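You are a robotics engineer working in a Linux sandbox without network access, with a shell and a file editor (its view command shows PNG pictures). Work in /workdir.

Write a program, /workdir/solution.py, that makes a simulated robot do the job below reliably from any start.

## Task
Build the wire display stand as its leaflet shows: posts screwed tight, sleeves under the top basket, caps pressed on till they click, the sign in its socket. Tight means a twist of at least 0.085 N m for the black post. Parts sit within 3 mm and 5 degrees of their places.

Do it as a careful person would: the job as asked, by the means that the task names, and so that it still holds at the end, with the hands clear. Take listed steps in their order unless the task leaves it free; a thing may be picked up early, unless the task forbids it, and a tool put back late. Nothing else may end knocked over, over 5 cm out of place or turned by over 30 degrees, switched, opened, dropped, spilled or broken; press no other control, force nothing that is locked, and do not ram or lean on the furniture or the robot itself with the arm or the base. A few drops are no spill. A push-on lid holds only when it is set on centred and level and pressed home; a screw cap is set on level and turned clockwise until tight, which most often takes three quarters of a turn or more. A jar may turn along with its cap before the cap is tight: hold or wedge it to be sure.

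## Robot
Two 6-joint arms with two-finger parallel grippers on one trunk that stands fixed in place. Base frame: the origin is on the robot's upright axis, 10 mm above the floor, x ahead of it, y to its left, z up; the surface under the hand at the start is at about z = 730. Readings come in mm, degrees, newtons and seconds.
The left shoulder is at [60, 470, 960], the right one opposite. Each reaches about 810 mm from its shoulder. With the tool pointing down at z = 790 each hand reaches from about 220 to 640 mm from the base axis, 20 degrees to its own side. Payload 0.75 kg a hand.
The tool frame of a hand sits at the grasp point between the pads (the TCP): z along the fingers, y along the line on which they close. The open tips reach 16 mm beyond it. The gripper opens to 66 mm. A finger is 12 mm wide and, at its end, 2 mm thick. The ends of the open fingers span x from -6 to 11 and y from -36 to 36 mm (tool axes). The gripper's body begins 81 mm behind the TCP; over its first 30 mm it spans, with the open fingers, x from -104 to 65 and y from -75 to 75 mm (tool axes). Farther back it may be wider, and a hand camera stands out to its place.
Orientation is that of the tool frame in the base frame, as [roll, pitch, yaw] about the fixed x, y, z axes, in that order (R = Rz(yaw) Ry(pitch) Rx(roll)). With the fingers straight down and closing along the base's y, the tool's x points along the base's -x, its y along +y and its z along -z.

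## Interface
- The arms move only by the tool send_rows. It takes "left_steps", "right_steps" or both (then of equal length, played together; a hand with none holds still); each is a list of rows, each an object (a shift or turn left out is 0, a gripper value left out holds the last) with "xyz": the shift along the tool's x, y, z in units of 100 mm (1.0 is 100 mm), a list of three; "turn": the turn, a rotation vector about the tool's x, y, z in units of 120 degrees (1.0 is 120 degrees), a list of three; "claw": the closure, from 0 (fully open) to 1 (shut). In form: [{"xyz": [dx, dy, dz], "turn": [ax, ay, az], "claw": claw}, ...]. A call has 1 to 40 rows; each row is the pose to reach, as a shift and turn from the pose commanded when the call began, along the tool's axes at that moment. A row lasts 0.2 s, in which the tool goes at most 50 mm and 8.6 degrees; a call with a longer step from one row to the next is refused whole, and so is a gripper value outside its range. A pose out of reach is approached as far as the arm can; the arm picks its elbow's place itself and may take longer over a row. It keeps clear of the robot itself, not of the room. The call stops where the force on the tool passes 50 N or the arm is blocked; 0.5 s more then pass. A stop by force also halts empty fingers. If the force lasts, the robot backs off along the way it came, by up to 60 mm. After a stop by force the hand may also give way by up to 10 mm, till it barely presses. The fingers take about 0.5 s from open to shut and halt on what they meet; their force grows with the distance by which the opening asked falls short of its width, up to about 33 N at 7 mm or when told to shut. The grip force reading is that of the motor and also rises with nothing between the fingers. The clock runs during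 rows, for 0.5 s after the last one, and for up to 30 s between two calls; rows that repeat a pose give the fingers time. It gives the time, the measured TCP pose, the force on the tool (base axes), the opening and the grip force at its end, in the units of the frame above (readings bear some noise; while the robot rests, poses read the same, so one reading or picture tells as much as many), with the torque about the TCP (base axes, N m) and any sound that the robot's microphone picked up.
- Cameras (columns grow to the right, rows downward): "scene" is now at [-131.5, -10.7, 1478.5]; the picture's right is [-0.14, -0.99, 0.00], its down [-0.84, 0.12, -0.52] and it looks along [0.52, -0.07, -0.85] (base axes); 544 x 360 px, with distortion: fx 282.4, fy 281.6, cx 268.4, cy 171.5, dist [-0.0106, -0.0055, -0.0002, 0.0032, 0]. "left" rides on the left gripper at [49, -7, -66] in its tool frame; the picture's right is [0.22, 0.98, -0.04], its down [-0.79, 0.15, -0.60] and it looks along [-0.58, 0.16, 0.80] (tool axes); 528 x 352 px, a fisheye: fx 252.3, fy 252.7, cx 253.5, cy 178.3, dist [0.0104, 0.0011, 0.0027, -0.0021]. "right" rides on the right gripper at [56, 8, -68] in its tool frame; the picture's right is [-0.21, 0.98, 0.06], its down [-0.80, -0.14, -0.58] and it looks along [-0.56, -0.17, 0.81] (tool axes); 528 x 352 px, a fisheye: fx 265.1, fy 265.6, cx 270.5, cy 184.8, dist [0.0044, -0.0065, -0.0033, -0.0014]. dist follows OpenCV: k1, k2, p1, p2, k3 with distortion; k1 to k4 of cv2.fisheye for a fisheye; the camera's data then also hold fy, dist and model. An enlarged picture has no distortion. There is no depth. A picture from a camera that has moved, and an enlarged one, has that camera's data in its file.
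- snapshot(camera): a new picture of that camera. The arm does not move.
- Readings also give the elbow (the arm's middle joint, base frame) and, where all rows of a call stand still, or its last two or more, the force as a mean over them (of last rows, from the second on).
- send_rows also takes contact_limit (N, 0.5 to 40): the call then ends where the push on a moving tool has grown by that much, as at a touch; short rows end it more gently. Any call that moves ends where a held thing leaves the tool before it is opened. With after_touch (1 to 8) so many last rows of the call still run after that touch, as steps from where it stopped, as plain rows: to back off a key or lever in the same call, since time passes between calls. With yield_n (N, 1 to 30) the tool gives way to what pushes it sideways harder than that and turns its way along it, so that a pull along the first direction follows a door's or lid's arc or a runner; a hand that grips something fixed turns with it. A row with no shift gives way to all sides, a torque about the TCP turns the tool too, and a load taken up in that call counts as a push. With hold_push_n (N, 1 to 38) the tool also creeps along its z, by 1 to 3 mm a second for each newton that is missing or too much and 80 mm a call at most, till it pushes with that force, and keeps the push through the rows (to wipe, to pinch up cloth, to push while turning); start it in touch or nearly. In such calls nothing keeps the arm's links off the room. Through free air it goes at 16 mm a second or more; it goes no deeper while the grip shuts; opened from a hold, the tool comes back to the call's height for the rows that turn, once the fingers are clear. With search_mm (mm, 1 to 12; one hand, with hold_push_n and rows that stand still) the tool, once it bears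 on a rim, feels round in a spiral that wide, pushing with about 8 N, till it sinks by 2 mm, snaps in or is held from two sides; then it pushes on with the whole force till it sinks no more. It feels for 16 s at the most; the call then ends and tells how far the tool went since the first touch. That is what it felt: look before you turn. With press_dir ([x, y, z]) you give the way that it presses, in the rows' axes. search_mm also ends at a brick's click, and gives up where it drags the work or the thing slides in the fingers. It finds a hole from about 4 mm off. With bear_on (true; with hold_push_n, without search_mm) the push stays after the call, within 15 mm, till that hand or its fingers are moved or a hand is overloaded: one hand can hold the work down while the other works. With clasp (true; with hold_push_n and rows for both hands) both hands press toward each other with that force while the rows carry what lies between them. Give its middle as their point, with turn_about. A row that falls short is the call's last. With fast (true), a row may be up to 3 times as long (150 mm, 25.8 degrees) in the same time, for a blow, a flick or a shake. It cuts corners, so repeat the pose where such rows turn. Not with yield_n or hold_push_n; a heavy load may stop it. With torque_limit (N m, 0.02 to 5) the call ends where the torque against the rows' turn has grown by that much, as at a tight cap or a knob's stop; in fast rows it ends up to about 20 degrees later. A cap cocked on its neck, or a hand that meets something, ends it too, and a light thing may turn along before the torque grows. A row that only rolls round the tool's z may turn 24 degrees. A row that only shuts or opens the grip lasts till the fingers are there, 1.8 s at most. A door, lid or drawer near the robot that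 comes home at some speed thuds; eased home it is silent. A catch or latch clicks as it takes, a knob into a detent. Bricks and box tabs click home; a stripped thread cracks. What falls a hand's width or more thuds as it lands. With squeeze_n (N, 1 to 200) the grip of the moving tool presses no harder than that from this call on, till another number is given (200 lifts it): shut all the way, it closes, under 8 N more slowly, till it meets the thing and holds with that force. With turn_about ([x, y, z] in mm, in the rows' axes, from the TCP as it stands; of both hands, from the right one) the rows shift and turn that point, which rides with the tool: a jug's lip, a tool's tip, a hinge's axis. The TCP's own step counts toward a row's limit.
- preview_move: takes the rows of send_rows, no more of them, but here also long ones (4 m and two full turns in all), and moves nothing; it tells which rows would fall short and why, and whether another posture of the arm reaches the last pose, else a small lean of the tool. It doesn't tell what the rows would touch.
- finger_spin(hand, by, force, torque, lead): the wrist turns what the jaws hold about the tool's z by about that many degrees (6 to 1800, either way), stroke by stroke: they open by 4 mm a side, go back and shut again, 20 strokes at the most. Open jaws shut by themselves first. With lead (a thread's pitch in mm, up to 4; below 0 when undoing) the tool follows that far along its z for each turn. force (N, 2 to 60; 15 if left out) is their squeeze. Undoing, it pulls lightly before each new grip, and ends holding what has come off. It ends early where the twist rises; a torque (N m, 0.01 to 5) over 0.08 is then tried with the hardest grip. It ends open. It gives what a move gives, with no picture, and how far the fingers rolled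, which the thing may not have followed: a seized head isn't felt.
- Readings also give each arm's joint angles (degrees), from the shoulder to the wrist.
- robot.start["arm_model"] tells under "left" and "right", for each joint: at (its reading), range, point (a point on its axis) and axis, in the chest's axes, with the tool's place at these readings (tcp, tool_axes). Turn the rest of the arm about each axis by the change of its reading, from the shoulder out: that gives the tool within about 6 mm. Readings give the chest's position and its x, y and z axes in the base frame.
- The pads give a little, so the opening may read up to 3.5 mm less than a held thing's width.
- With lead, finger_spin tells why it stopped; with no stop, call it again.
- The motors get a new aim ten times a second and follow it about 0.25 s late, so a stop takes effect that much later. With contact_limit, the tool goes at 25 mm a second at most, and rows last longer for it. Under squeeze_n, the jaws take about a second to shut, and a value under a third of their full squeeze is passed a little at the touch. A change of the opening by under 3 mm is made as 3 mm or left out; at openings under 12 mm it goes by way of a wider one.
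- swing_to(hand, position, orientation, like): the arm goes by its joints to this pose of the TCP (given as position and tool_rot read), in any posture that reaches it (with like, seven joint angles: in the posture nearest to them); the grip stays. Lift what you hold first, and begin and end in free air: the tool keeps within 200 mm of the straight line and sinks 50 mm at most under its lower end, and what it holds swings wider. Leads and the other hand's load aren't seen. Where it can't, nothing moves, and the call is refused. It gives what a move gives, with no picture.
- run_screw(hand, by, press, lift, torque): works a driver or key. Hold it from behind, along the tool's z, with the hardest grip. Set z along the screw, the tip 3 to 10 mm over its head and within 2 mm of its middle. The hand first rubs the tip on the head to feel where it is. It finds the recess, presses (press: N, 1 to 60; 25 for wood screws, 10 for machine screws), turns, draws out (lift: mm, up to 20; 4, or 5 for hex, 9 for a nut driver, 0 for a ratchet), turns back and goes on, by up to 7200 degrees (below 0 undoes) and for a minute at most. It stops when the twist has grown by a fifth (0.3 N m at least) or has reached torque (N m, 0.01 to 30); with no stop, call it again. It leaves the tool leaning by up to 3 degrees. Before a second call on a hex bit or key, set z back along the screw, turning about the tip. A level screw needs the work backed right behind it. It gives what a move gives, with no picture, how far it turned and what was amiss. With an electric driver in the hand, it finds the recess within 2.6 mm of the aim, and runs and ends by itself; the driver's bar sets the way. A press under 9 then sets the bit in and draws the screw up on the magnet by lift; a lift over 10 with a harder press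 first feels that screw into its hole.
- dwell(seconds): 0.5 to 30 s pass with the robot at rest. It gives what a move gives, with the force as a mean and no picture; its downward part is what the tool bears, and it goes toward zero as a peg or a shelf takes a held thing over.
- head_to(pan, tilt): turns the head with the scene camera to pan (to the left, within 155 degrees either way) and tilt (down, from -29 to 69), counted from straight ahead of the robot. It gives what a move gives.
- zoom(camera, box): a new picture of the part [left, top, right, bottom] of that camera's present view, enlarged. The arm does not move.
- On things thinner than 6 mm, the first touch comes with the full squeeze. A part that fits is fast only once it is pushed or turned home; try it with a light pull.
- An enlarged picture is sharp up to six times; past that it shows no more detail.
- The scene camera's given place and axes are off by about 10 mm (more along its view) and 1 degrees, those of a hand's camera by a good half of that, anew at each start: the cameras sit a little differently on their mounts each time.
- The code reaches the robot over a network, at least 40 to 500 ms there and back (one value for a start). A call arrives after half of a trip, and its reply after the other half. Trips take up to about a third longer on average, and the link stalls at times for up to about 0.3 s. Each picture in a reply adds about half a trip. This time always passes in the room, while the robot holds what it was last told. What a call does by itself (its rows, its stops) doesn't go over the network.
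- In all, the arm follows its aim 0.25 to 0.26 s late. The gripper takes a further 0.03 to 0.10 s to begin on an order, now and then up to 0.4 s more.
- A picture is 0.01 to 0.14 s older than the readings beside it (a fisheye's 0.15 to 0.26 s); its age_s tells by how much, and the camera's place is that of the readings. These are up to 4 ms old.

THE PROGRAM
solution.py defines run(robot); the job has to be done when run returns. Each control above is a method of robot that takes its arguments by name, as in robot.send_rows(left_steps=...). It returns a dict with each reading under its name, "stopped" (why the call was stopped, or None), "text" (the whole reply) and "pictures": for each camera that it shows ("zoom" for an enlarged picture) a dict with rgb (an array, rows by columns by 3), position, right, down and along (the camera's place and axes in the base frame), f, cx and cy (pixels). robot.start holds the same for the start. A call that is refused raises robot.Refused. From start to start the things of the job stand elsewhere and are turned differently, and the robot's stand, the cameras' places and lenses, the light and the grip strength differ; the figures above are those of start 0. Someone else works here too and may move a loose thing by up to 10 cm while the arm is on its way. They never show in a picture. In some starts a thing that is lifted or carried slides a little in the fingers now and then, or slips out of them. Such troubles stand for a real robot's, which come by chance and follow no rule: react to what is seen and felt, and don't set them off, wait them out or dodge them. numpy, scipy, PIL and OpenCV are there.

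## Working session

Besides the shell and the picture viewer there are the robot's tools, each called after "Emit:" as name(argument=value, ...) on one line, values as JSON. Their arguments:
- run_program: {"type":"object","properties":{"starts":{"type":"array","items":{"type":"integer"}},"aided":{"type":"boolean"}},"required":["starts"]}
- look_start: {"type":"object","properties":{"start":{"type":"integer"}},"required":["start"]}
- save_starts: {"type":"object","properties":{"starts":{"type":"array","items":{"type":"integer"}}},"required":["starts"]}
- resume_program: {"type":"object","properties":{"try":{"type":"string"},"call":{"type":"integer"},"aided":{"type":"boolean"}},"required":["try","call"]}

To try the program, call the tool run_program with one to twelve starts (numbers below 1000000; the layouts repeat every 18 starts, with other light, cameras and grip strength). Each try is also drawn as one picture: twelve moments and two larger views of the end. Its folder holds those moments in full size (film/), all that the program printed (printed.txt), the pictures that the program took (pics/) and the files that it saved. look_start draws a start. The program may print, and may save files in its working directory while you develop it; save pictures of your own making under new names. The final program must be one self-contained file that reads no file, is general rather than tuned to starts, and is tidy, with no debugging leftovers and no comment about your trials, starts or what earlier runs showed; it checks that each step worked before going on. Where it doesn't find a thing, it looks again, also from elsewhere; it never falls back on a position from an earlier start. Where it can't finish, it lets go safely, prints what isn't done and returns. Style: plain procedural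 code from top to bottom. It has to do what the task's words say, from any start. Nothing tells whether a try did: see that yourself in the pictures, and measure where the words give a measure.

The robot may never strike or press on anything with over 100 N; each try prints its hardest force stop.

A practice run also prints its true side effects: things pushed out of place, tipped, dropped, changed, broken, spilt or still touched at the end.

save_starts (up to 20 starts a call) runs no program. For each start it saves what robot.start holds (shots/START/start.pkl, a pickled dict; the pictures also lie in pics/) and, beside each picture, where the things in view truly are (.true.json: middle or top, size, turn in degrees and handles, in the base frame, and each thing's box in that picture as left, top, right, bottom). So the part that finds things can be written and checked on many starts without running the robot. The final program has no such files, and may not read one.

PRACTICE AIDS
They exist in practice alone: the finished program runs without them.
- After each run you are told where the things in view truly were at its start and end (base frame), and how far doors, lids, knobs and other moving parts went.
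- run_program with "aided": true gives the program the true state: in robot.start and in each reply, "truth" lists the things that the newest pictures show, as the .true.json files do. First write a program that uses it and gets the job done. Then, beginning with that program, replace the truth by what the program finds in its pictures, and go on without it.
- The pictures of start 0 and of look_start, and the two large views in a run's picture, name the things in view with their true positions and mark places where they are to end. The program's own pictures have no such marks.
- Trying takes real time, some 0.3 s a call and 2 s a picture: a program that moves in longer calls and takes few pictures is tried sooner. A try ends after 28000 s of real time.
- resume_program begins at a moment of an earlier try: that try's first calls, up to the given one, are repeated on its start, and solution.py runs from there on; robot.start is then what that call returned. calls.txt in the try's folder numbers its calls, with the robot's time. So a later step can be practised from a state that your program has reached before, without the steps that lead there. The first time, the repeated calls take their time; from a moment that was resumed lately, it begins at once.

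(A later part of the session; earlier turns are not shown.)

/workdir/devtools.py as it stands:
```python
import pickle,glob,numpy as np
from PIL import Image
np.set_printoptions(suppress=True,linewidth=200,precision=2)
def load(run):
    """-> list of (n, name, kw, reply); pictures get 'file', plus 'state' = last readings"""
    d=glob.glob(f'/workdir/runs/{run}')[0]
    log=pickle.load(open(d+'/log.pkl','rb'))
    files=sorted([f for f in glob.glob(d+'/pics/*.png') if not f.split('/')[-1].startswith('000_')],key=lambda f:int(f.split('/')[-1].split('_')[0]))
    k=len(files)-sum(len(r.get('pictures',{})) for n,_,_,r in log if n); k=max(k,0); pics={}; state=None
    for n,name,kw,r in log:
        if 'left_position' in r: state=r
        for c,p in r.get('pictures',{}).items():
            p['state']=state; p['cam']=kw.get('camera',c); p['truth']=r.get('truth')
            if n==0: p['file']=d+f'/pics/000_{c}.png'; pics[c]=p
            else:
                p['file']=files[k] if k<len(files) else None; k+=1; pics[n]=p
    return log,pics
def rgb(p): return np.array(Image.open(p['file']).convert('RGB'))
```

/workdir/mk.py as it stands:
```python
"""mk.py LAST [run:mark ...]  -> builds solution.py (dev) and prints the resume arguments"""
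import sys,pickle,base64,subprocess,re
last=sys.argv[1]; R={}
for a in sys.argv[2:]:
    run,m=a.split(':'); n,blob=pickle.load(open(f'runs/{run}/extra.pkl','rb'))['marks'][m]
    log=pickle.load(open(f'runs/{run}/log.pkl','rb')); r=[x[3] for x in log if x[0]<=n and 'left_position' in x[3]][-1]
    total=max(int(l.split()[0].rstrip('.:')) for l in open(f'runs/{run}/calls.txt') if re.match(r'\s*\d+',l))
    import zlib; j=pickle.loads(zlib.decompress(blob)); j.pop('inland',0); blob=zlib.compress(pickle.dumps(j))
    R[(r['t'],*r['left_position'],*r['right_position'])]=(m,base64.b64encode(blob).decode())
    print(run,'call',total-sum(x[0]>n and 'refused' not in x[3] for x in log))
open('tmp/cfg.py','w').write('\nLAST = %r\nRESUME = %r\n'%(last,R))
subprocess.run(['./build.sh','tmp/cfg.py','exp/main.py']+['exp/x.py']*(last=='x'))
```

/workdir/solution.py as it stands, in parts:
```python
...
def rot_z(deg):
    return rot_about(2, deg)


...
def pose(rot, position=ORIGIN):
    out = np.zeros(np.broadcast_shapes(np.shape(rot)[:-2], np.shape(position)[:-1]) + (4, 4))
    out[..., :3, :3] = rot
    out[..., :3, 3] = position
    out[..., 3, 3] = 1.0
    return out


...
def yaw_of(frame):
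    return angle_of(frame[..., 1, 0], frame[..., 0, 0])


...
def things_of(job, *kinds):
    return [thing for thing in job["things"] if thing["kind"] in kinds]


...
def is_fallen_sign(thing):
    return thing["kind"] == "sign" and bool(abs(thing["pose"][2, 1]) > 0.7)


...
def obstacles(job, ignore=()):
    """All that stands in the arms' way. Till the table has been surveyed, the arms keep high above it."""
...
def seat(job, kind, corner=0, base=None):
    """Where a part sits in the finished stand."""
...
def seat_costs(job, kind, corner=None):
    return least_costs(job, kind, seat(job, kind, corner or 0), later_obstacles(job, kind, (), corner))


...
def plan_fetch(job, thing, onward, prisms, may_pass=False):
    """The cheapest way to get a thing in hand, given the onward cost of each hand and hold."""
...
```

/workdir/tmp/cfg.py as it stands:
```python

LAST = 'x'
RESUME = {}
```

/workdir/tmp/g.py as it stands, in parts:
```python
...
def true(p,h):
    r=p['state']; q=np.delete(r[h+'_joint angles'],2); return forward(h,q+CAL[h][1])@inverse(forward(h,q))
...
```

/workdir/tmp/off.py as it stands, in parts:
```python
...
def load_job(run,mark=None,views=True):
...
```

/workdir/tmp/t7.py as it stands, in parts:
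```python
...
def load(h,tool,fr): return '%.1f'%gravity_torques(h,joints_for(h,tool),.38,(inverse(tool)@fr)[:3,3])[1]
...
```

```bash
cd /workdir && python - <<'E'
import json,glob,os
out=[]
for s in sorted(os.listdir('shots'),key=lambda x:int(x) if x.isdigit() else -1):
    fs=glob.glob(f'shots/{s}/**/*.true.json',recursive=True)
    d={}
    for f in fs:
        for it in json.load(open(f))['things']:
            if it.get('name') in('price sign','stand base','top basket'):
                d[it['name'][-4:]]=int(it.get('yaw'))
    out.append(f"{s}:{d.get('base')},{d.get('sket')},{d.get('sign')}")
print(' | '.join(out))
E
```

```text
0:-95,-96,-92 | 1:-102,-101,-109 | 2:-80,-90,-78 | 3:78,-86,-97 | 4:-95,-87,-93 | 5:-80,-77,-100 | 6:-87,100,-103 | 7:-78,-86,-83 | 8:-98,-94,-98 | 9:-79,-95,-102 | 10:-90,-85,-81 | 11:-69,-80,-82 | 12:-111,-96,-104 | 13:-88,-89,-94 | 14:-92,-96,-105 | 15:-87,-96,-91 | 16:-110,-103,-90 | 17:-85,88,-95 | 18:-95,-96,-92 | 19:-102,-101,-109 | 20:-80,-90,-78 | 21:78,-86,-97 | 22:-95,-87,-92 | 23:-80,-77,-100 | 24:-87,100,-103 | 25:-78,-86,-83 | 26:-98,-94,-98 | 27:-79,-95,-102 | 28:-90,-85,-81 | 29:-69,-80,-82 | 30:-111,-96,-104 | 31:-88,-89,-94 | 32:-92,-96,-83 | 33:-87,-96,-91 | 34:-110,-103,-90 | 35:-85,88,-95 | 42:-87,100,-103 | 53:-85,88,-95
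```

```bash
cd /workdir; cat tmp/off.py | head -70; ls -d runs/060_* runs/055_* | tr '\n' ' '; grep -n "twins_of\|def seat\b\|def seat(" solution.py | cut -c1-170; sed -n '/^def seat(/,/^def grip_of/p' solution.py
```

```text
import os; os.environ['OMP_NUM_THREADS']='1'
import sys,pickle,zlib,glob,time,json
sys.path.insert(0,'/workdir')
import devtools, lib
from lib import *
from PIL import Image
np.set_printoptions(suppress=True,linewidth=200,precision=2,legacy='1.25')
lib.note=lambda job,*a: print(*['%.2f'%w if isinstance(w,(float,np.floating)) else w for w in a]) if job.get('verbose',1) else None
def load_job(run,mark=None,views=True):
    d=glob.glob(f'/workdir/runs/{run}')[0]
    ex=pickle.load(open(d+'/extra.pkl','rb'))
    n,blob=ex['marks'][mark or list(ex['marks'])[-1]]
    job=pickle.loads(zlib.decompress(blob)); job['views']=[]; job['n']=n
    for h in HANDS: job[h]['lens']['rgb']=np.zeros(job[h]['lens']['shape'],np.uint8)
    log,files=devtools.load(run)
    job['log']=log; job['ex']=ex
    def pic(k):
        p=dict(ex['pics'][k]); p.setdefault('other arm',np.zeros((0,4))); p['rgb']=devtools.rgb(files[k]); return locate_camera(job,p)
    job['pic']=pic
    if views: job['views']=[pic(k) for k,p in ex['pics'].items() if p.get('model')=='fisheye' and k<=n]
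    return job
def truths(job,upto=None):
    out=[]
    for n,name,kw,r in job['log']:
        if upto and n>upto: break
        for t in r.get('truth') or []:
            if 'centre' in t and not any(o['name']==t['name'] and np.allclose(o['centre'],t['centre'],atol=3) for o in out): out.append(t)
    return out
def save(ims,cols=3,name='/workdir/tmp/s.png',w=None):
    ims=[np.dstack([i]*3) if i.ndim==2 else i for i in ims]
    ims=[np.clip(i*255,0,255).astype(np.uint8) if i.dtype!=np.uint8 else i for i in ims]
    if w: ims=[cv2.resize(i,(w,int(i.shape[0]*w/i.shape[1])),interpolation=cv2.INTER_AREA) for i in ims]
    h=max(i.shape[0] for i in ims); w=max(i.shape[1] for i in ims)
    W=np.zeros((h*((len(ims)+cols-1)//cols),w*cols,3),np.uint8)
    for j,i in enumerate(ims): W[j//cols*h:,j%cols*w:][:i.shape[0],:i.shape[1]]=i
    Image.fromarray(W).save(name)
def overlay(p,last=None):
    im=p['rgb'].copy()
    for px,good,sw in p.get('dbg',[])[-(last or 99):]:
        for q,g in zip(px,good): cv2.circle(im,(int(q[0]*8),int(q[1]*8)),8,(0,255,0) if g else (255,0,255),-1,shift=3)
    cv2.putText(im,'%d %s'%(p['n'],p['hand'][0]),(4,20),0,0.7,(255,255,0),2)
    return im
NAMES={'base':'stand base','basket':'top basket','sign':'price sign','post':'black post','sleeve':'tapered sleeve','cap':'post cap'}
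def check(job,T):
    o={}
    for t in job['things']:
        c=np.array([u['centre'][:2] for u in T if u['name']==NAMES[t['kind']]]); d=t['pose'][:2,3]-c; o.setdefault(t['kind'],[]).append(d[np.argmin(length(d))])
    return ' '.join('%s%s'%(k,np.round(length(np.array(v))).astype(int)) for k,v in o.items())
def draw_plan(job,k=0.55,extra=()):
    W,H=int(1200*k),int(540*k); im=np.full((H,W,3),255,np.uint8)
    px=lambda p:(int((660-p[1])*k),int((790-p[0])*k))
    for sy in (470,-470): cv2.circle(im,px((60,sy)),int(568*k),(0,200,0),1)
    cv2.polylines(im,[np.array([px(apply(job['corner'],p)) for p in ([600,0,0],[0,0,0],[0,1200,0])])],False,(0,0,255),1)
    def dp(p,col):
        cx,cy,c,s,hx,hy,r,b,t=p
        if hx==0: cv2.circle(im,px((cx,cy)),int(r*k),col,-1)
        else: cv2.polylines(im,[np.array([px((cx+c*hx*a-s*hy*b,cy+s*hx*a+c*hy*b)) for a,b in ((1,1),(1,-1),(-1,-1),(-1,1))])],True,col,1)
    for p in [q for f in job['fixtures'] for q in fixture_prisms(f)]: dp(p,(220,140,0))
    for t in job['things']:
        for p in thing_prisms(job,t['kind'],t['pose']): dp(p,{'cap':(255,0,0),'sleeve':(150,150,150),'sign':(255,0,0),'basket':(200,0,200)}.get(t['kind'],(0,0,0)))
    for kind,fr,col in extra:
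        for p in thing_prisms(job,kind,fr): dp(p,col)
    cv2.rectangle(im,(0,0),(W-1,H-1),(0,0,0),1)
    return im

def state_at(job,n):
    """arms' readings as at call n"""
    for k,name,kw,r in job['log']:
        if n-12<=k<=n and 'left_position' in r: note_readings(job,r)
def truth_at(job,n,w):
runs/055_start170 runs/055_start180 runs/055_start181 runs/055_start182 runs/055_start183 runs/055_start187 runs/055_start188 runs/055_start190 runs/055_start193 runs/055_start194 runs/055_start196 runs/055_start205 runs/060_start184 runs/060_start186 runs/060_start199 runs/060_start200 runs/060_start201 runs/060_start202 runs/060_start203 runs/060_start204 runs/060_start206 runs/060_start207 runs/060_start208 runs/060_start209 1534:def seat(job, kind, corner=0, base=None):
1586:def twins_of(kind, step=5):
1632:    twins = frames[..., None, None, :, :] @ twins_of(kind, step)[:, None]
1663:        for tool in twins_of("sign") @ inverse(taken[hold]):
1687:                          "tool": thing["pose"] @ twins_of(kind)[twin] @ inverse(holds[hold])})
1730:        twins = frames[..., None, None, :, :] @ twins_of(kind, step)[:, None]
1745:    return {"cost": costs.min() + RELAY_COST, "hand": HANDS[side], "tool": part["pose"] @ twins_of(kind)[twin] @ inverse(holds[hold]),
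2183:    twins = (frames[..., None, :, :] @ twins_of(thing["kind"])).reshape(-1, 4, 4)
2241:    tools = thing["pose"] @ twins_of(kind)[:, None] @ inverse(holds_of(job, kind)[0])
2410:        tools = thing["pose"] @ twins_of(kind)[:, None] @ inverse(holds_of(job, kind)[0])
2536:    hand, grasp = HANDS[side], twins_of("sign")[twin] @ inverse(holds_of(job, "sign")[0][hold])
def seat(job, kind, corner=0, base=None):
    """Where a part sits in the finished stand."""
    shelf = UP * (STUD_FOOT + RING_TOP + FLANGE)
    place = {"post": CORNERS[corner] + UP * STUD_FOOT, "sleeve": CORNERS[corner] + UP * (STUD_FOOT + RING_TOP),
             "cap": CORNERS[corner] + UP * (STUD_FOOT + POST_LENGTH - ENTRY["cap"]),
             "basket": shelf, "sign": shelf + SOCKET - UP * ENTRY["sign"]}
    if kind == "sign" and job["basket"]["state"] == "fitted":
        base = job["basket"]["pose"] @ shift(-shelf * job["scale"])
    return (job["work"] if base is None else base) @ shift(place[kind] * job["scale"])


def later_obstacles(job, kind, ignore=(), corner=None):
    """What will stand in the way when a part of this kind goes on, but for the post at the given corner."""
    frames = [("base", job["work"])] + [("post", seat(job, "post", k)) for k in range(4) if k != corner and kind != "post"]
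    if kind == "basket":
        frames += [("sleeve", seat(job, "sleeve", k)) for k in range(4)]
    else:
        frames.append(("basket", seat(job, "basket") if kind in ("cap", "sign") else job["work"] @ job["parking"]))
    if job["board shift"].any():
        frames.append(("sign", shift(-job["board shift"]) @ things_of(job, "sign")[0]["pose"]))
    gone = things_of(job, "base", "basket") + [thing for thing in job["things"] if kind != "post"
                                               and (thing["kind"] == "post" or thing["state"] == "fitted")]
    return obstacles(job, gone + list(ignore)) + [one for kind, frame in frames for one in thing_prisms(job, kind, frame)]


def grip_of(thing, tool):
```

```bash
cd /workdir && sed -n 1330,1535p solution.py
```

```text
def patches(mask):
    labels, count = ndimage.label(mask)
    return sorted((labels == label + 1 for label in range(count)), key=np.sum, reverse=True)


def peaks(score, least, apart):
    """The places where a score is highest, best first."""
    found, score = [], score * (PLAN[..., 0] < 790)
    while score.max() > least and len(found) < 8:
        gaps = length(PLAN - PLAN[np.unravel_index(score.argmax(), score.shape)])
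        weight = np.maximum(score - 0.7 * score.max(), 0) * (gaps < 10)
        found.append(np.tensordot(weight, PLAN, 2) / weight.sum())
        score = score * (gaps > apart)
    return found


def map_table(job, views):
    """Find the blue top, and its corner at the front on the right."""
    blue = ndimage.binary_opening(plan_view(job, views, 0)[..., BLUE] > 0.4)
    cells = PLAN[blue & patches(ndimage.binary_dilation(blue, iterations=2))[0]]
    hull = cv2.convexHull(cells.astype(np.float32))[:, 0]
    turns = rot_z(np.arange(-10, 10.1, 0.25))[:, :2, :2]
    turn = turns[np.argmax(((hull - cells.mean(0)) @ turns).min(1) @ [2, 1])]
    job["corner"] = pose(rot_z(yaw_of(turn)), np.append(turn @ (hull @ turn).min(0), 0))


def inland(job):
    """How far each cell of the plan lies from the table's front and right edges."""
    return ((PLAN - job["corner"][:2, 3]) @ job["corner"][:2, :2]).min(-1)


def find_bars(job, layer, half, beside, least):
    """Frames on the table whose x axes run along narrow bars in a layer, with nothing at the given distances beside them."""
    cells, yaws = PLAN[layer > max(1.5 * least, np.sort(layer, axis=None)[-700])], np.arange(-180, 0, 3.0)
    if not len(cells):
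        return []
    frames = pose(rot_z(yaws), np.insert(cells, 2, job["table"], axis=1)[:, None])
    along, *aside = (on_plan(layer, apply(frames, grid(np.linspace(-half, half, 16), ys, (0,)) * job["scale"])).mean(-1)
                     for ys in ((-1.5, 1.5), -np.array(beside), beside))
    score = along - 1.5 * np.maximum(*aside)
    found = []
    while score.max() > least and len(found) < 5:
        found.append(frames[np.unravel_index(score.argmax(), score.shape)])
        score[length(cells - found[-1][:2, 3]) < 70] = 0
    return found


def find_bands(job, views, height):
    """Frames on the table under what may be the sign's red band at this height."""
    band = plan_view(job, views, height, aslant=height > 30)[..., RED]
    large = ndimage.binary_opening(plan_view(job, views, 10)[..., RED] > 0.3, disc(15 / CELL))
    return find_bars(job, band * (inland(job) > -30) * (blurred(large, 60) < 0.01), 45, (14, 22), 0.1)


def find_signs(job, views):
    middle = (BAND_FOOT + SIGN_TOP) / 2 * job["scale"]
    frames = [shift(BOARD_TOP * UP) @ frame for frame in find_bands(job, views, BOARD_TOP + middle)]
    for frame in find_bands(job, views, 7)[:2] if job["begun"] else ():
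        frames += [frame @ pose(rot_x(tilt), 5 * UP) @ shift(-middle * UP) for tilt in (-110.0, -90.0, 90.0, 110.0)]
    return frames


def find_lying_posts(job, views):
    dark = blurred(plan_view(job, views, 10)[..., DARK], 4) * (inland(job) > 0)
    return [frame @ lying_pose(job, "post") for frame in find_bars(job, dark, 72, (17, 24), 0.15)]


def find_posts(job, views):
    dark = [plan_view(job, views, BOARD_TOP + height * job["scale"])[..., DARK] for height in (RING_TOP, POST_LENGTH - 5)]
    score = blurred(np.minimum(*dark), 4) - 0.7 * blurred(dark[1], 24) - blurred(plan_view(job, views, HOLDER_TOP)[..., BLUE], 18)
    return [shift([*place, job["table"] + BOARD_TOP]) for place in peaks(score * (inland(job) > 15), 0.25, 35)]


def find_small_parts(job, views, kind):
    colour, height = {"cap": (RED, 10), "sleeve": (GREY, 11)}[kind]
    layer = plan_view(job, views, height, in_state(things_of(job, "sign"), "loose"))
    blob = blurred(layer[..., colour], 10)
    ring = on_plan(blurred(layer[..., colour], 5), PLAN + circle(27, 0)[:24, None, None, :2])
    surround = 1.5 * ndimage.grey_opening(blob, footprint=disc(24 / CELL)) + np.minimum(ring[:12], ring[12:]).max(0) + ring.mean(0)
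    score = blob - surround / 2 - blurred(layer[..., BLUE], 7)
    return [shift([*place, job["table"] + BOARD_TOP / 2]) for place in peaks(score * (inland(job) > -8), 0.22, 24)]


def likeness(job, views, thing):
    """How well a supposed thing's outline shows in the nearest pictures, and where they put it."""
    middle = outer_points(job, thing).mean(0)
    views = sorted(views, key=lambda pic: length(pic["pose"][:3, 3] - middle) + 4.0 * sample(pic["hidden"], pixels_of(pic, middle), 255))
    fits = [measure(job, pic, thing, doubt_of(2, (3, 3, 1.5))) for pic in views[:5]]
    shares = np.array([fit["share"] * (fit["count"] > 8) for fit in fits])
    best = np.argsort(shares)[-3:]
    return shares[best].mean(), pose(thing["pose"][:3, :3], np.median([fits[i]["pose"][:3, 3] for i in best], axis=0))


def find_kind(job, views, kind, known, ruled_out):
    """Likeness and pose of the things of one kind that the views show, the surest first."""
    if kind in ("sleeve", "cap"):
        frames = find_small_parts(job, views, kind)
    else:
        frames = {"sign": find_signs, "post": find_posts}[kind](job, views)
    if kind == "post" and job["begun"]:
        frames += find_lying_posts(job, views)
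    checked = [likeness(job, views, {"kind": kind, "pose": frame, "state": "loose"}) for frame in known + frames]
    found = [(0.0, frame) for frame in ruled_out]
    for rank in sorted(range(len(checked)), key=lambda rank: 0.03 * max(rank - len(known), -2) - checked[rank][0]):
        share, frame = checked[rank]
        if share > (0.15 if job["begun"] else 0.3) and all(length(frame[:2, 3] - other[:2, 3]) > 18 for _, other in found):
            found.append((share, frame))
    return found[len(ruled_out):]


def map_fixtures(job, views):
    """Make obstacles of all else on the table: the posts' holder, the board with the sign's blocks, the leaflet.

    Once the work has begun, the known ones are only followed to where they may have been pushed.
    """
    taken = (plan_view(job, views, 0)[..., BLUE] < 0.08) & (inland(job) > 0)
    seen = []
    for patch in patches(ndimage.binary_opening(taken, disc(20 / CELL))):
        centre, size, yaw = cv2.minAreaRect(PLAN[patch].astype(np.float32))
        frame = pose(rot_z(yaw + 90 * (size[0] > size[1])), [*centre, job["table"]])
        riders = {thing["kind"]: thing for thing in in_state(job["things"], "loose") if on_plan(patch, thing["pose"][:3, 3]) > 0.5}
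        top = HOLDER_TOP if "post" in riders else BOARD_TOP if "sign" in riders else 120 if centre[0] > 720 else 70
        seen.append({"pose": frame, "state": "loose", "boxes": [(np.eye(4), np.sort(size) / 2 + CELL * (top != HOLDER_TOP), top)]})
        if top == BOARD_TOP and not job["begun"]:
            job["board"] = seen[-1]
            job["board"]["boxes"].append((inverse(frame) @ riders["sign"]["pose"], (32, 11), 17))
    if not job["begun"]:
        job["fixtures"] = seen
    for fixture in job["fixtures"]:
        for other in seen:
            gap = pose_gap(other["pose"], fixture["pose"])
            if 8 < length(gap[:2]) + abs(wrap(gap[5], 180)) < 140 and np.abs(other["boxes"][0][1] - fixture["boxes"][0][1]).max() < 11:
                fixture["pose"] = shift(gap[:3]) @ fixture["pose"] @ pose(rot_z(wrap(gap[5], 180)))


def look_over(job, places, cameras):
    """Take a whole picture of each place on the table, with the nearer hand and from a new side."""
    views = []
    for hand in ("right", "left"):
        park(job, OTHER[hand])
        set_grip(job, hand, FULL_OPENING)
        for place in places:
            if (place[1] > job["middle"]) == (hand == "left"):
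                cameras.append(face(job, hand, np.append(place, job["table"]), avoid=cameras[len(views)::len(places)]))
                views.append(take_picture(job, hand))
    return views


def places_to_see(job):
    edge, middle = job["corner"][1, 3], job["middle"]
    return np.vstack([grid((350, 520, 680), (edge + 60, edge + 200)), grid((420, 600), (middle + 150, middle + 260))])


def read_views(job, views, ruled_out):
    """Give the loose and the lost parts the places at which the views show them."""
    for kind in WANTED:
        parts = in_state(things_of(job, kind), "loose") + in_state(things_of(job, kind), "lost")
        known = [part["pose"] for part in in_state(parts, "loose")]
        built_in = [part["pose"] for part in in_state(things_of(job, kind), "placed", "seated", "fitted")]
        for part in parts:
            part["state"] = "lost"
        for part, (share, frame) in zip(parts, find_kind(job, views, kind, known, built_in + ruled_out.get(kind, [])) if parts else ()):
            part.update(pose=frame, state="loose", doubt=doubt_of(0.3, 1.0), likeness=share)
    map_fixtures(job, views)


def survey(job):
    """Find all the parts, and the side of the basket on which its socket sits."""
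    job["middle"] = job["base"]["pose"][1, 3]
    views, cameras = [locate_camera(job, pic) for pic in job["views"]], []
    map_table(job, views)
    places = places_to_see(job)
    for _ in range(3):
        views += look_over(job, places, cameras)
        map_table(job, views)
        read_views(job, views, {})
        if not in_state(job["things"], "lost") and any(fixture is job.get("board") for fixture in job["fixtures"]):
            break
    else:
        raise Trouble("not all the parts are to be seen")
    sides = job["basket"]["pose"] @ pose(rot_z(np.array([0.0, 180.0])))
    dark = blurred(plan_view(job, views, 20)[..., DARK], 4)
    darkness = on_plan(dark, apply(sides, (SOCKET + grid((-8, 0, 8), (2,), (0,))) * job["scale"])).mean(-1)
    job["basket"]["pose"] = sides[np.argmax(darkness)]
    job.update(surveyed=True, begun=True, views=[])


# ---------------------------------------------------------------- planning how to take and set down things

# Each kind of thing has its own grip; "tongue" is the one for a sign that has fallen over.
OPENING = {"post": 34.0, "sleeve": 38.0, "cap": 35.0, "sign": 22.0, "tongue": 34.0, "base": 32.0, "basket": 18.0}
LIFT = {"post": 42.0, "sleeve": 26.0, "cap": 22.0, "sign": 30.0, "tongue": 30.0, "base": 34.0, "basket": 36.0}
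GRASP_HEIGHT = {"post": POST_LENGTH - 13, "sleeve": 17.5, "cap": 11.0, "sign": SIGN_TOP - 13, "tongue": 10.0,
                "base": STUD_FOOT - 5.5, "basket": 21.7}
PAD_DEPTH = {"post": 6.0, "sleeve": 8.5, "cap": 10.5, "sign": 5.0, "tongue": 8.0, "base": 10.5, "basket": -1.0}
ENTRY = {"post": STUD_TOP - STUD_FOOT, "sleeve": POST_LENGTH - RING_TOP, "basket": POST_LENGTH - RING_TOP - FLANGE,
         "cap": 9.0, "sign": 17.8}
SLACK = {"sleeve": 16, "cap": 4}     # degrees by which a part may be set down askew, and right itself
CORNER_ORDER = (0, 3, 1, 2)
LOOK_GAP = 18.0
RELAY_COST = 5.0
PASSING_COST = 3.0


def seat(job, kind, corner=0, base=None):
    """Where a part sits in the finished stand."""
```

```bash
cd /workdir
cat final.sh build.sh; python mk.py sign0 >/dev/null; cd tmp && cat > t90.py <<'E'
from off import *
runs=sys.argv[1:]
old_holds,old_twins=lib.holds_of,lib.twins_of
def holds2(job,kind):
    h,a=old_holds(job,kind)
    if kind=='sign': return np.concatenate([h,h@pose(rot_z(180.0))]),np.tile(a,2)
    return h,a
def twins2(kind,step=5):
    return np.eye(4)[None] if kind=='sign' else old_twins(kind,step)
for r in runs:
    try: job=load_job(r,'cap2',False)
    except Exception as e: print(r,'none'); continue
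    job['verbose']=0; job['attempt']=0
    s=things_of(job,'sign')[0]
    if is_fallen_sign(s): print(r,'fallen'); continue
    o=[]
    for H,T in ((old_holds,old_twins),(holds2,twins2)):
        lib.holds_of,lib.twins_of=H,T
        t=time.time()
        on=seat_costs(job,'sign')
        d=plan_fetch(job,s,on,obstacles(job,[s]),False)
        p=plan_fetch(job,s,on,obstacles(job,[s]),True)
        o.append('direct %.1f best %.1f %s (%.0fs)'%(d['cost'],p['cost'],p['hand'],time.time()-t))
    lib.holds_of,lib.twins_of=old_holds,old_twins
    print(r,int(r.split('start')[1])%18,'yaw %.0f seat %.0f'%(yaw_of(s['pose']),yaw_of(seat(job,'sign'))),' | '.join(o),flush=True)
E
(python t90.py $(cd ../runs; ls -d 060_*) > a.txt 2>&1 &  python t90.py $(cd ../runs; ls -d 057_*) 055_start181 055_start194 > b.txt 2>&1; wait); cat a.txt b.txt; cd ..; cp solution_061.py solution.py
```

```text
#!/bin/bash
# builds the clean solution.py
cd /workdir; ./build.sh; grep -v '#dev$' tmp/lib.py > solution.py; python -c "import ast;ast.parse(open('solution.py').read())"
cd tmp; python names.py ../solution.py; grep -nE '\b(note|mark|trace)\(|PEAKS|#dev|\["n"\]|dbg' ../solution.py; wc ../solution.py; awk 'length>140' ../solution.py | wc -l
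#!/bin/bash
# usage: build.sh main-file   (dev build)
cd /workdir; : > tmp/lib.py
for f in kin motion shapes space world vis calib survey plan skills steps start; do [ -f src/$f.py ] && cat src/$f.py >> tmp/lib.py; done
cat tmp/lib.py "$@" src/devlog.py > solution.py; python -c "import ast;ast.parse(open('solution.py').read())"
060_start184 none
060_start186 6 yaw -103 seat -107 direct 3.1 best 3.1 right (0s) | direct 3.1 best 3.1 right (0s)
060_start199 1 yaw -110 seat -105 direct inf best 17.0 right (2s) | direct inf best inf left (1s)
060_start200 2 yaw -78 seat -111 direct 8.5 best 8.5 left (0s) | direct 8.5 best 8.5 left (0s)
060_start201 3 yaw -96 seat -100 direct 2.6 best 2.6 right (0s) | direct 2.6 best 2.6 right (0s)
060_start202 4 yaw -92 seat -94 direct 2.2 best 2.2 right (0s) | direct 2.2 best 2.2 right (0s)
060_start203 5 yaw -100 seat -94 direct 2.4 best 2.4 right (0s) | direct 2.4 best 2.4 right (0s)
060_start204 6 yaw -103 seat -94 direct 3.5 best 3.5 right (0s) | direct 3.5 best 3.5 right (0s)
060_start206 8 yaw -99 seat -89 direct 2.8 best 2.8 right (0s) | direct 3.0 best 3.0 right (0s)
060_start207 none
060_start208 10 yaw -81 seat -91 direct 2.0 best 2.0 right (0s) | direct 2.0 best 2.0 right (0s)
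060_start209 11 yaw -82 seat -93 direct 2.3 best 2.3 right (0s) | direct 2.3 best 2.3 right (0s)
057_start179 17 yaw -95 seat -101 direct 2.4 best 2.4 right (0s) | direct 2.4 best 2.4 right (0s)
057_start184 4 yaw -92 seat -90 direct 2.8 best 2.8 right (0s) | direct 2.8 best 2.8 right (0s)
057_start185 5 yaw -100 seat -96 direct 2.2 best 2.2 right (0s) | direct 2.2 best 2.2 right (0s)
057_start186 none
057_start189 9 yaw -102 seat -99 direct 3.1 best 3.1 right (0s) | direct 3.1 best 3.1 right (0s)
057_start191 11 yaw -83 seat -101 direct 2.6 best 2.6 right (0s) | direct 2.6 best 2.6 right (0s)
057_start192 12 yaw -105 seat -111 direct 5.0 best 5.0 right (0s) | direct 5.0 best 5.0 right (0s)
057_start193 13 yaw -94 seat -88 direct inf best 14.5 right (4s) | direct inf best 14.5 right (3s)
057_start195 15 yaw -91 seat -118 direct 2.9 best 2.9 right (0s) | direct 2.9 best 2.9 right (0s)
057_start197 17 yaw -95 seat -98 direct 2.1 best 2.1 right (0s) | direct 2.1 best 2.1 right (0s)
057_start198 0 yaw -92 seat -110 direct 4.3 best 4.3 right (0s) | direct 4.3 best 4.3 right (0s)
057_start199 1 yaw -110 seat -107 direct inf best 17.1 right (1s) | direct inf best inf left (1s)
055_start181 1 yaw -110 seat -106 direct inf best 14.7 right (2s) | direct inf best inf left (1s)
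055_start194 14 yaw -81 seat -98 direct 6.5 best 6.5 right (0s) | direct 6.5 best 6.5 right (0s)
```

```bash
cd /workdir && python mk.py sign0 && wc -l solution.py && df -h . | tail -1 && du -sh runs
```

```text
3124 solution.py
/dev/vda        252G   23G   60G  28% /
21G	runs
```

Emit:
run_program(starts=[213,219,221,222,223,224,225,226,227,235,241,242], aided=true)

```text
start 213: the simulator could not run this start; take another

start 219: the simulator could not run this start; take another

start 221: the program ran to its end; ended at 1299 s after 967 calls; force stops 0; side effects: rack post is still touched; picture: runs/062_start221/film.png
truly, at the start (base frame, mm): stand base middle [605.0, -51.0, 775.0], turned -80.0 degrees; top basket middle [426.0, -1.0, 754.0], turned -77.0 degrees; price sign middle [542.0, -268.0, 783.0], turned -100.0 degrees; tapered sleeve middle [462.0, -346.0, 755.0], turned 83.0 degrees; tapered sleeve middle [684.0, -296.0, 755.0], turned 65.0 degrees; tapered sleeve middle [488.0, -147.0, 755.0], turned -148.0 degrees; tapered sleeve middle [325.0, -326.0, 755.0], turned 180.0 degrees; black post middle [514.0, 192.0, 818.0], turned -165.0 degrees; post cap middle [568.0, -334.0, 750.0], turned -104.0 degrees; black post middle [567.0, 190.0, 818.0], turned -83.0 degrees; post cap middle [396.0, -345.0, 750.0], turned 24.0 degrees; black post middle [620.0, 188.0, 818.0], turned -84.0 degrees; post cap middle [425.0, -157.0, 750.0], turned -3.0 degrees; black post middle [673.0, 185.0, 818.0], turned 165.0 degrees; post cap middle [617.0, -278.0, 750.0], turned 30.0 degrees; price block middle [410.0, 586.0, 763.0], turned -45.0 degrees
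truly, at the end (base frame, mm): stand base middle [395.0, 3.0, 775.0], turned -96.0 degrees; top basket middle [374.0, 5.0, 794.0], turned 170.0 degrees; price sign middle [542.0, -268.0, 783.0], turned -100.0 degrees; tapered sleeve middle [462.0, -346.0, 755.0], turned 83.0 degrees; tapered sleeve middle [684.0, -296.0, 755.0], turned 65.0 degrees; tapered sleeve middle [415.0, -244.0, 759.0], turned 163.0 degrees; tapered sleeve middle [325.0, -326.0, 755.0], turned 180.0 degrees; black post middle [514.0, 192.0, 818.0], turned -165.0 degrees; post cap middle [568.0, -334.0, 750.0], turned -104.0 degrees; black post middle [567.0, 190.0, 818.0], turned -83.0 degrees; post cap middle [396.0, -345.0, 750.0], turned 24.0 degrees; black post middle [620.0, 188.0, 818.0], turned -84.0 degrees; post cap middle [425.0, -157.0, 750.0], turned -3.0 degrees; black post middle [311.0, 298.0, 999.0], turned 4.0 degrees; post cap middle [617.0, -278.0, 750.0], turned 30.0 degrees; red tray middle [438.0, 415.0, 748.0], turned -96.0 degrees
Setback: the base is stuck.
Setback: the left hand was stopped.
Setback: the left hand does not get hold of the post (0.0 mm).
Setback: the post is not where it was.
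Setback: the post is not where it was.
Setback: the post does not go onto its seat.
Setback: the post does not go onto its seat.
Setback: the left hand cannot set the post down as it holds it.
RuntimeError: too many troubles
real 1199 s, cpu 192 s

start 222: the simulator could not run this start; take another

start 223: the program ran to its end; ended at 377 s after 271 calls; force stops 0; side effects: rack basket on the floor; picture: runs/062_start223/film.png
truly, at the start (base frame, mm): stand base middle [601.0, 92.0, 778.0], turned -78.0 degrees; top basket middle [435.0, 39.0, 757.0], turned -86.0 degrees; price sign middle [539.0, -153.0, 785.0], turned -83.0 degrees; tapered sleeve middle [504.0, -241.0, 758.0], turned 87.0 degrees; tapered sleeve middle [653.0, -181.0, 758.0], turned -116.0 degrees; tapered sleeve middle [496.0, -191.0, 762.0], turned 28.0 degrees; tapered sleeve middle [591.0, -168.0, 760.0], turned 6.0 degrees; black post middle [382.0, 280.0, 820.0], turned -169.0 degrees; post cap middle [416.0, -146.0, 757.0], turned 98.0 degrees; black post middle [433.0, 291.0, 820.0], turned -35.0 degrees; post cap middle [607.0, -90.0, 754.0], turned 64.0 degrees; black post middle [484.0, 301.0, 820.0], turned 51.0 degrees; post cap middle [336.0, -159.0, 754.0], turned -94.0 degrees; black post middle [534.0, 312.0, 820.0], turned -102.0 degrees; post cap middle [433.0, -230.0, 754.0], turned 136.0 degrees; cork parts board middle [475.0, -152.0, 754.0], turned -85.0 degrees
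truly, at the end (base frame, mm): stand base middle [476.0, 61.0, 778.0], turned -121.0 degrees; top basket middle [225.0, 171.0, 46.0], turned 39.0 degrees; price sign middle [539.0, -153.0, 785.0], turned -83.0 degrees; tapered sleeve middle [653.0, -181.0, 758.0], turned -116.0 degrees; tapered sleeve middle [496.0, -191.0, 762.0], turned 28.0 degrees; tapered sleeve middle [591.0, -168.0, 760.0], turned 6.0 degrees; black post middle [382.0, 280.0, 820.0], turned -169.0 degrees; post cap middle [416.0, -146.0, 757.0], turned 98.0 degrees; black post middle [433.0, 291.0, 820.0], turned -35.0 degrees; post cap middle [607.0, -90.0, 754.0], turned 64.0 degrees; black post middle [484.0, 301.0, 820.0], turned 51.0 degrees; post cap middle [336.0, -159.0, 754.0], turned -94.0 degrees; black post middle [534.0, 312.0, 820.0], turned -102.0 degrees; post cap middle [433.0, -230.0, 754.0], turned 136.0 degrees; post holder middle [458.0, 296.0, 761.0], turned -78.0 degrees; red tray middle [367.0, 482.0, 752.0], turned -88.0 degrees
Setback: the base is not where it was slid to.
Setback: the basket is nowhere to be seen.
Setback: the basket is nowhere to be seen.
Setback: the basket is nowhere to be seen.
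Setback: the basket is nowhere to be seen.
Setback: the basket is nowhere to be seen.
undone: bring the base to the work place []
real 483 s, cpu 79 s

start 224: the simulator could not run this start; take another

start 225: the simulator could not run this start; take another

start 226: the simulator could not run this start; take another

start 227: the simulator could not run this start; take another

start 235: the simulator could not run this start; take another

start 241: the simulator could not run this start; take another

start 242: the simulator could not run this start; take another
```

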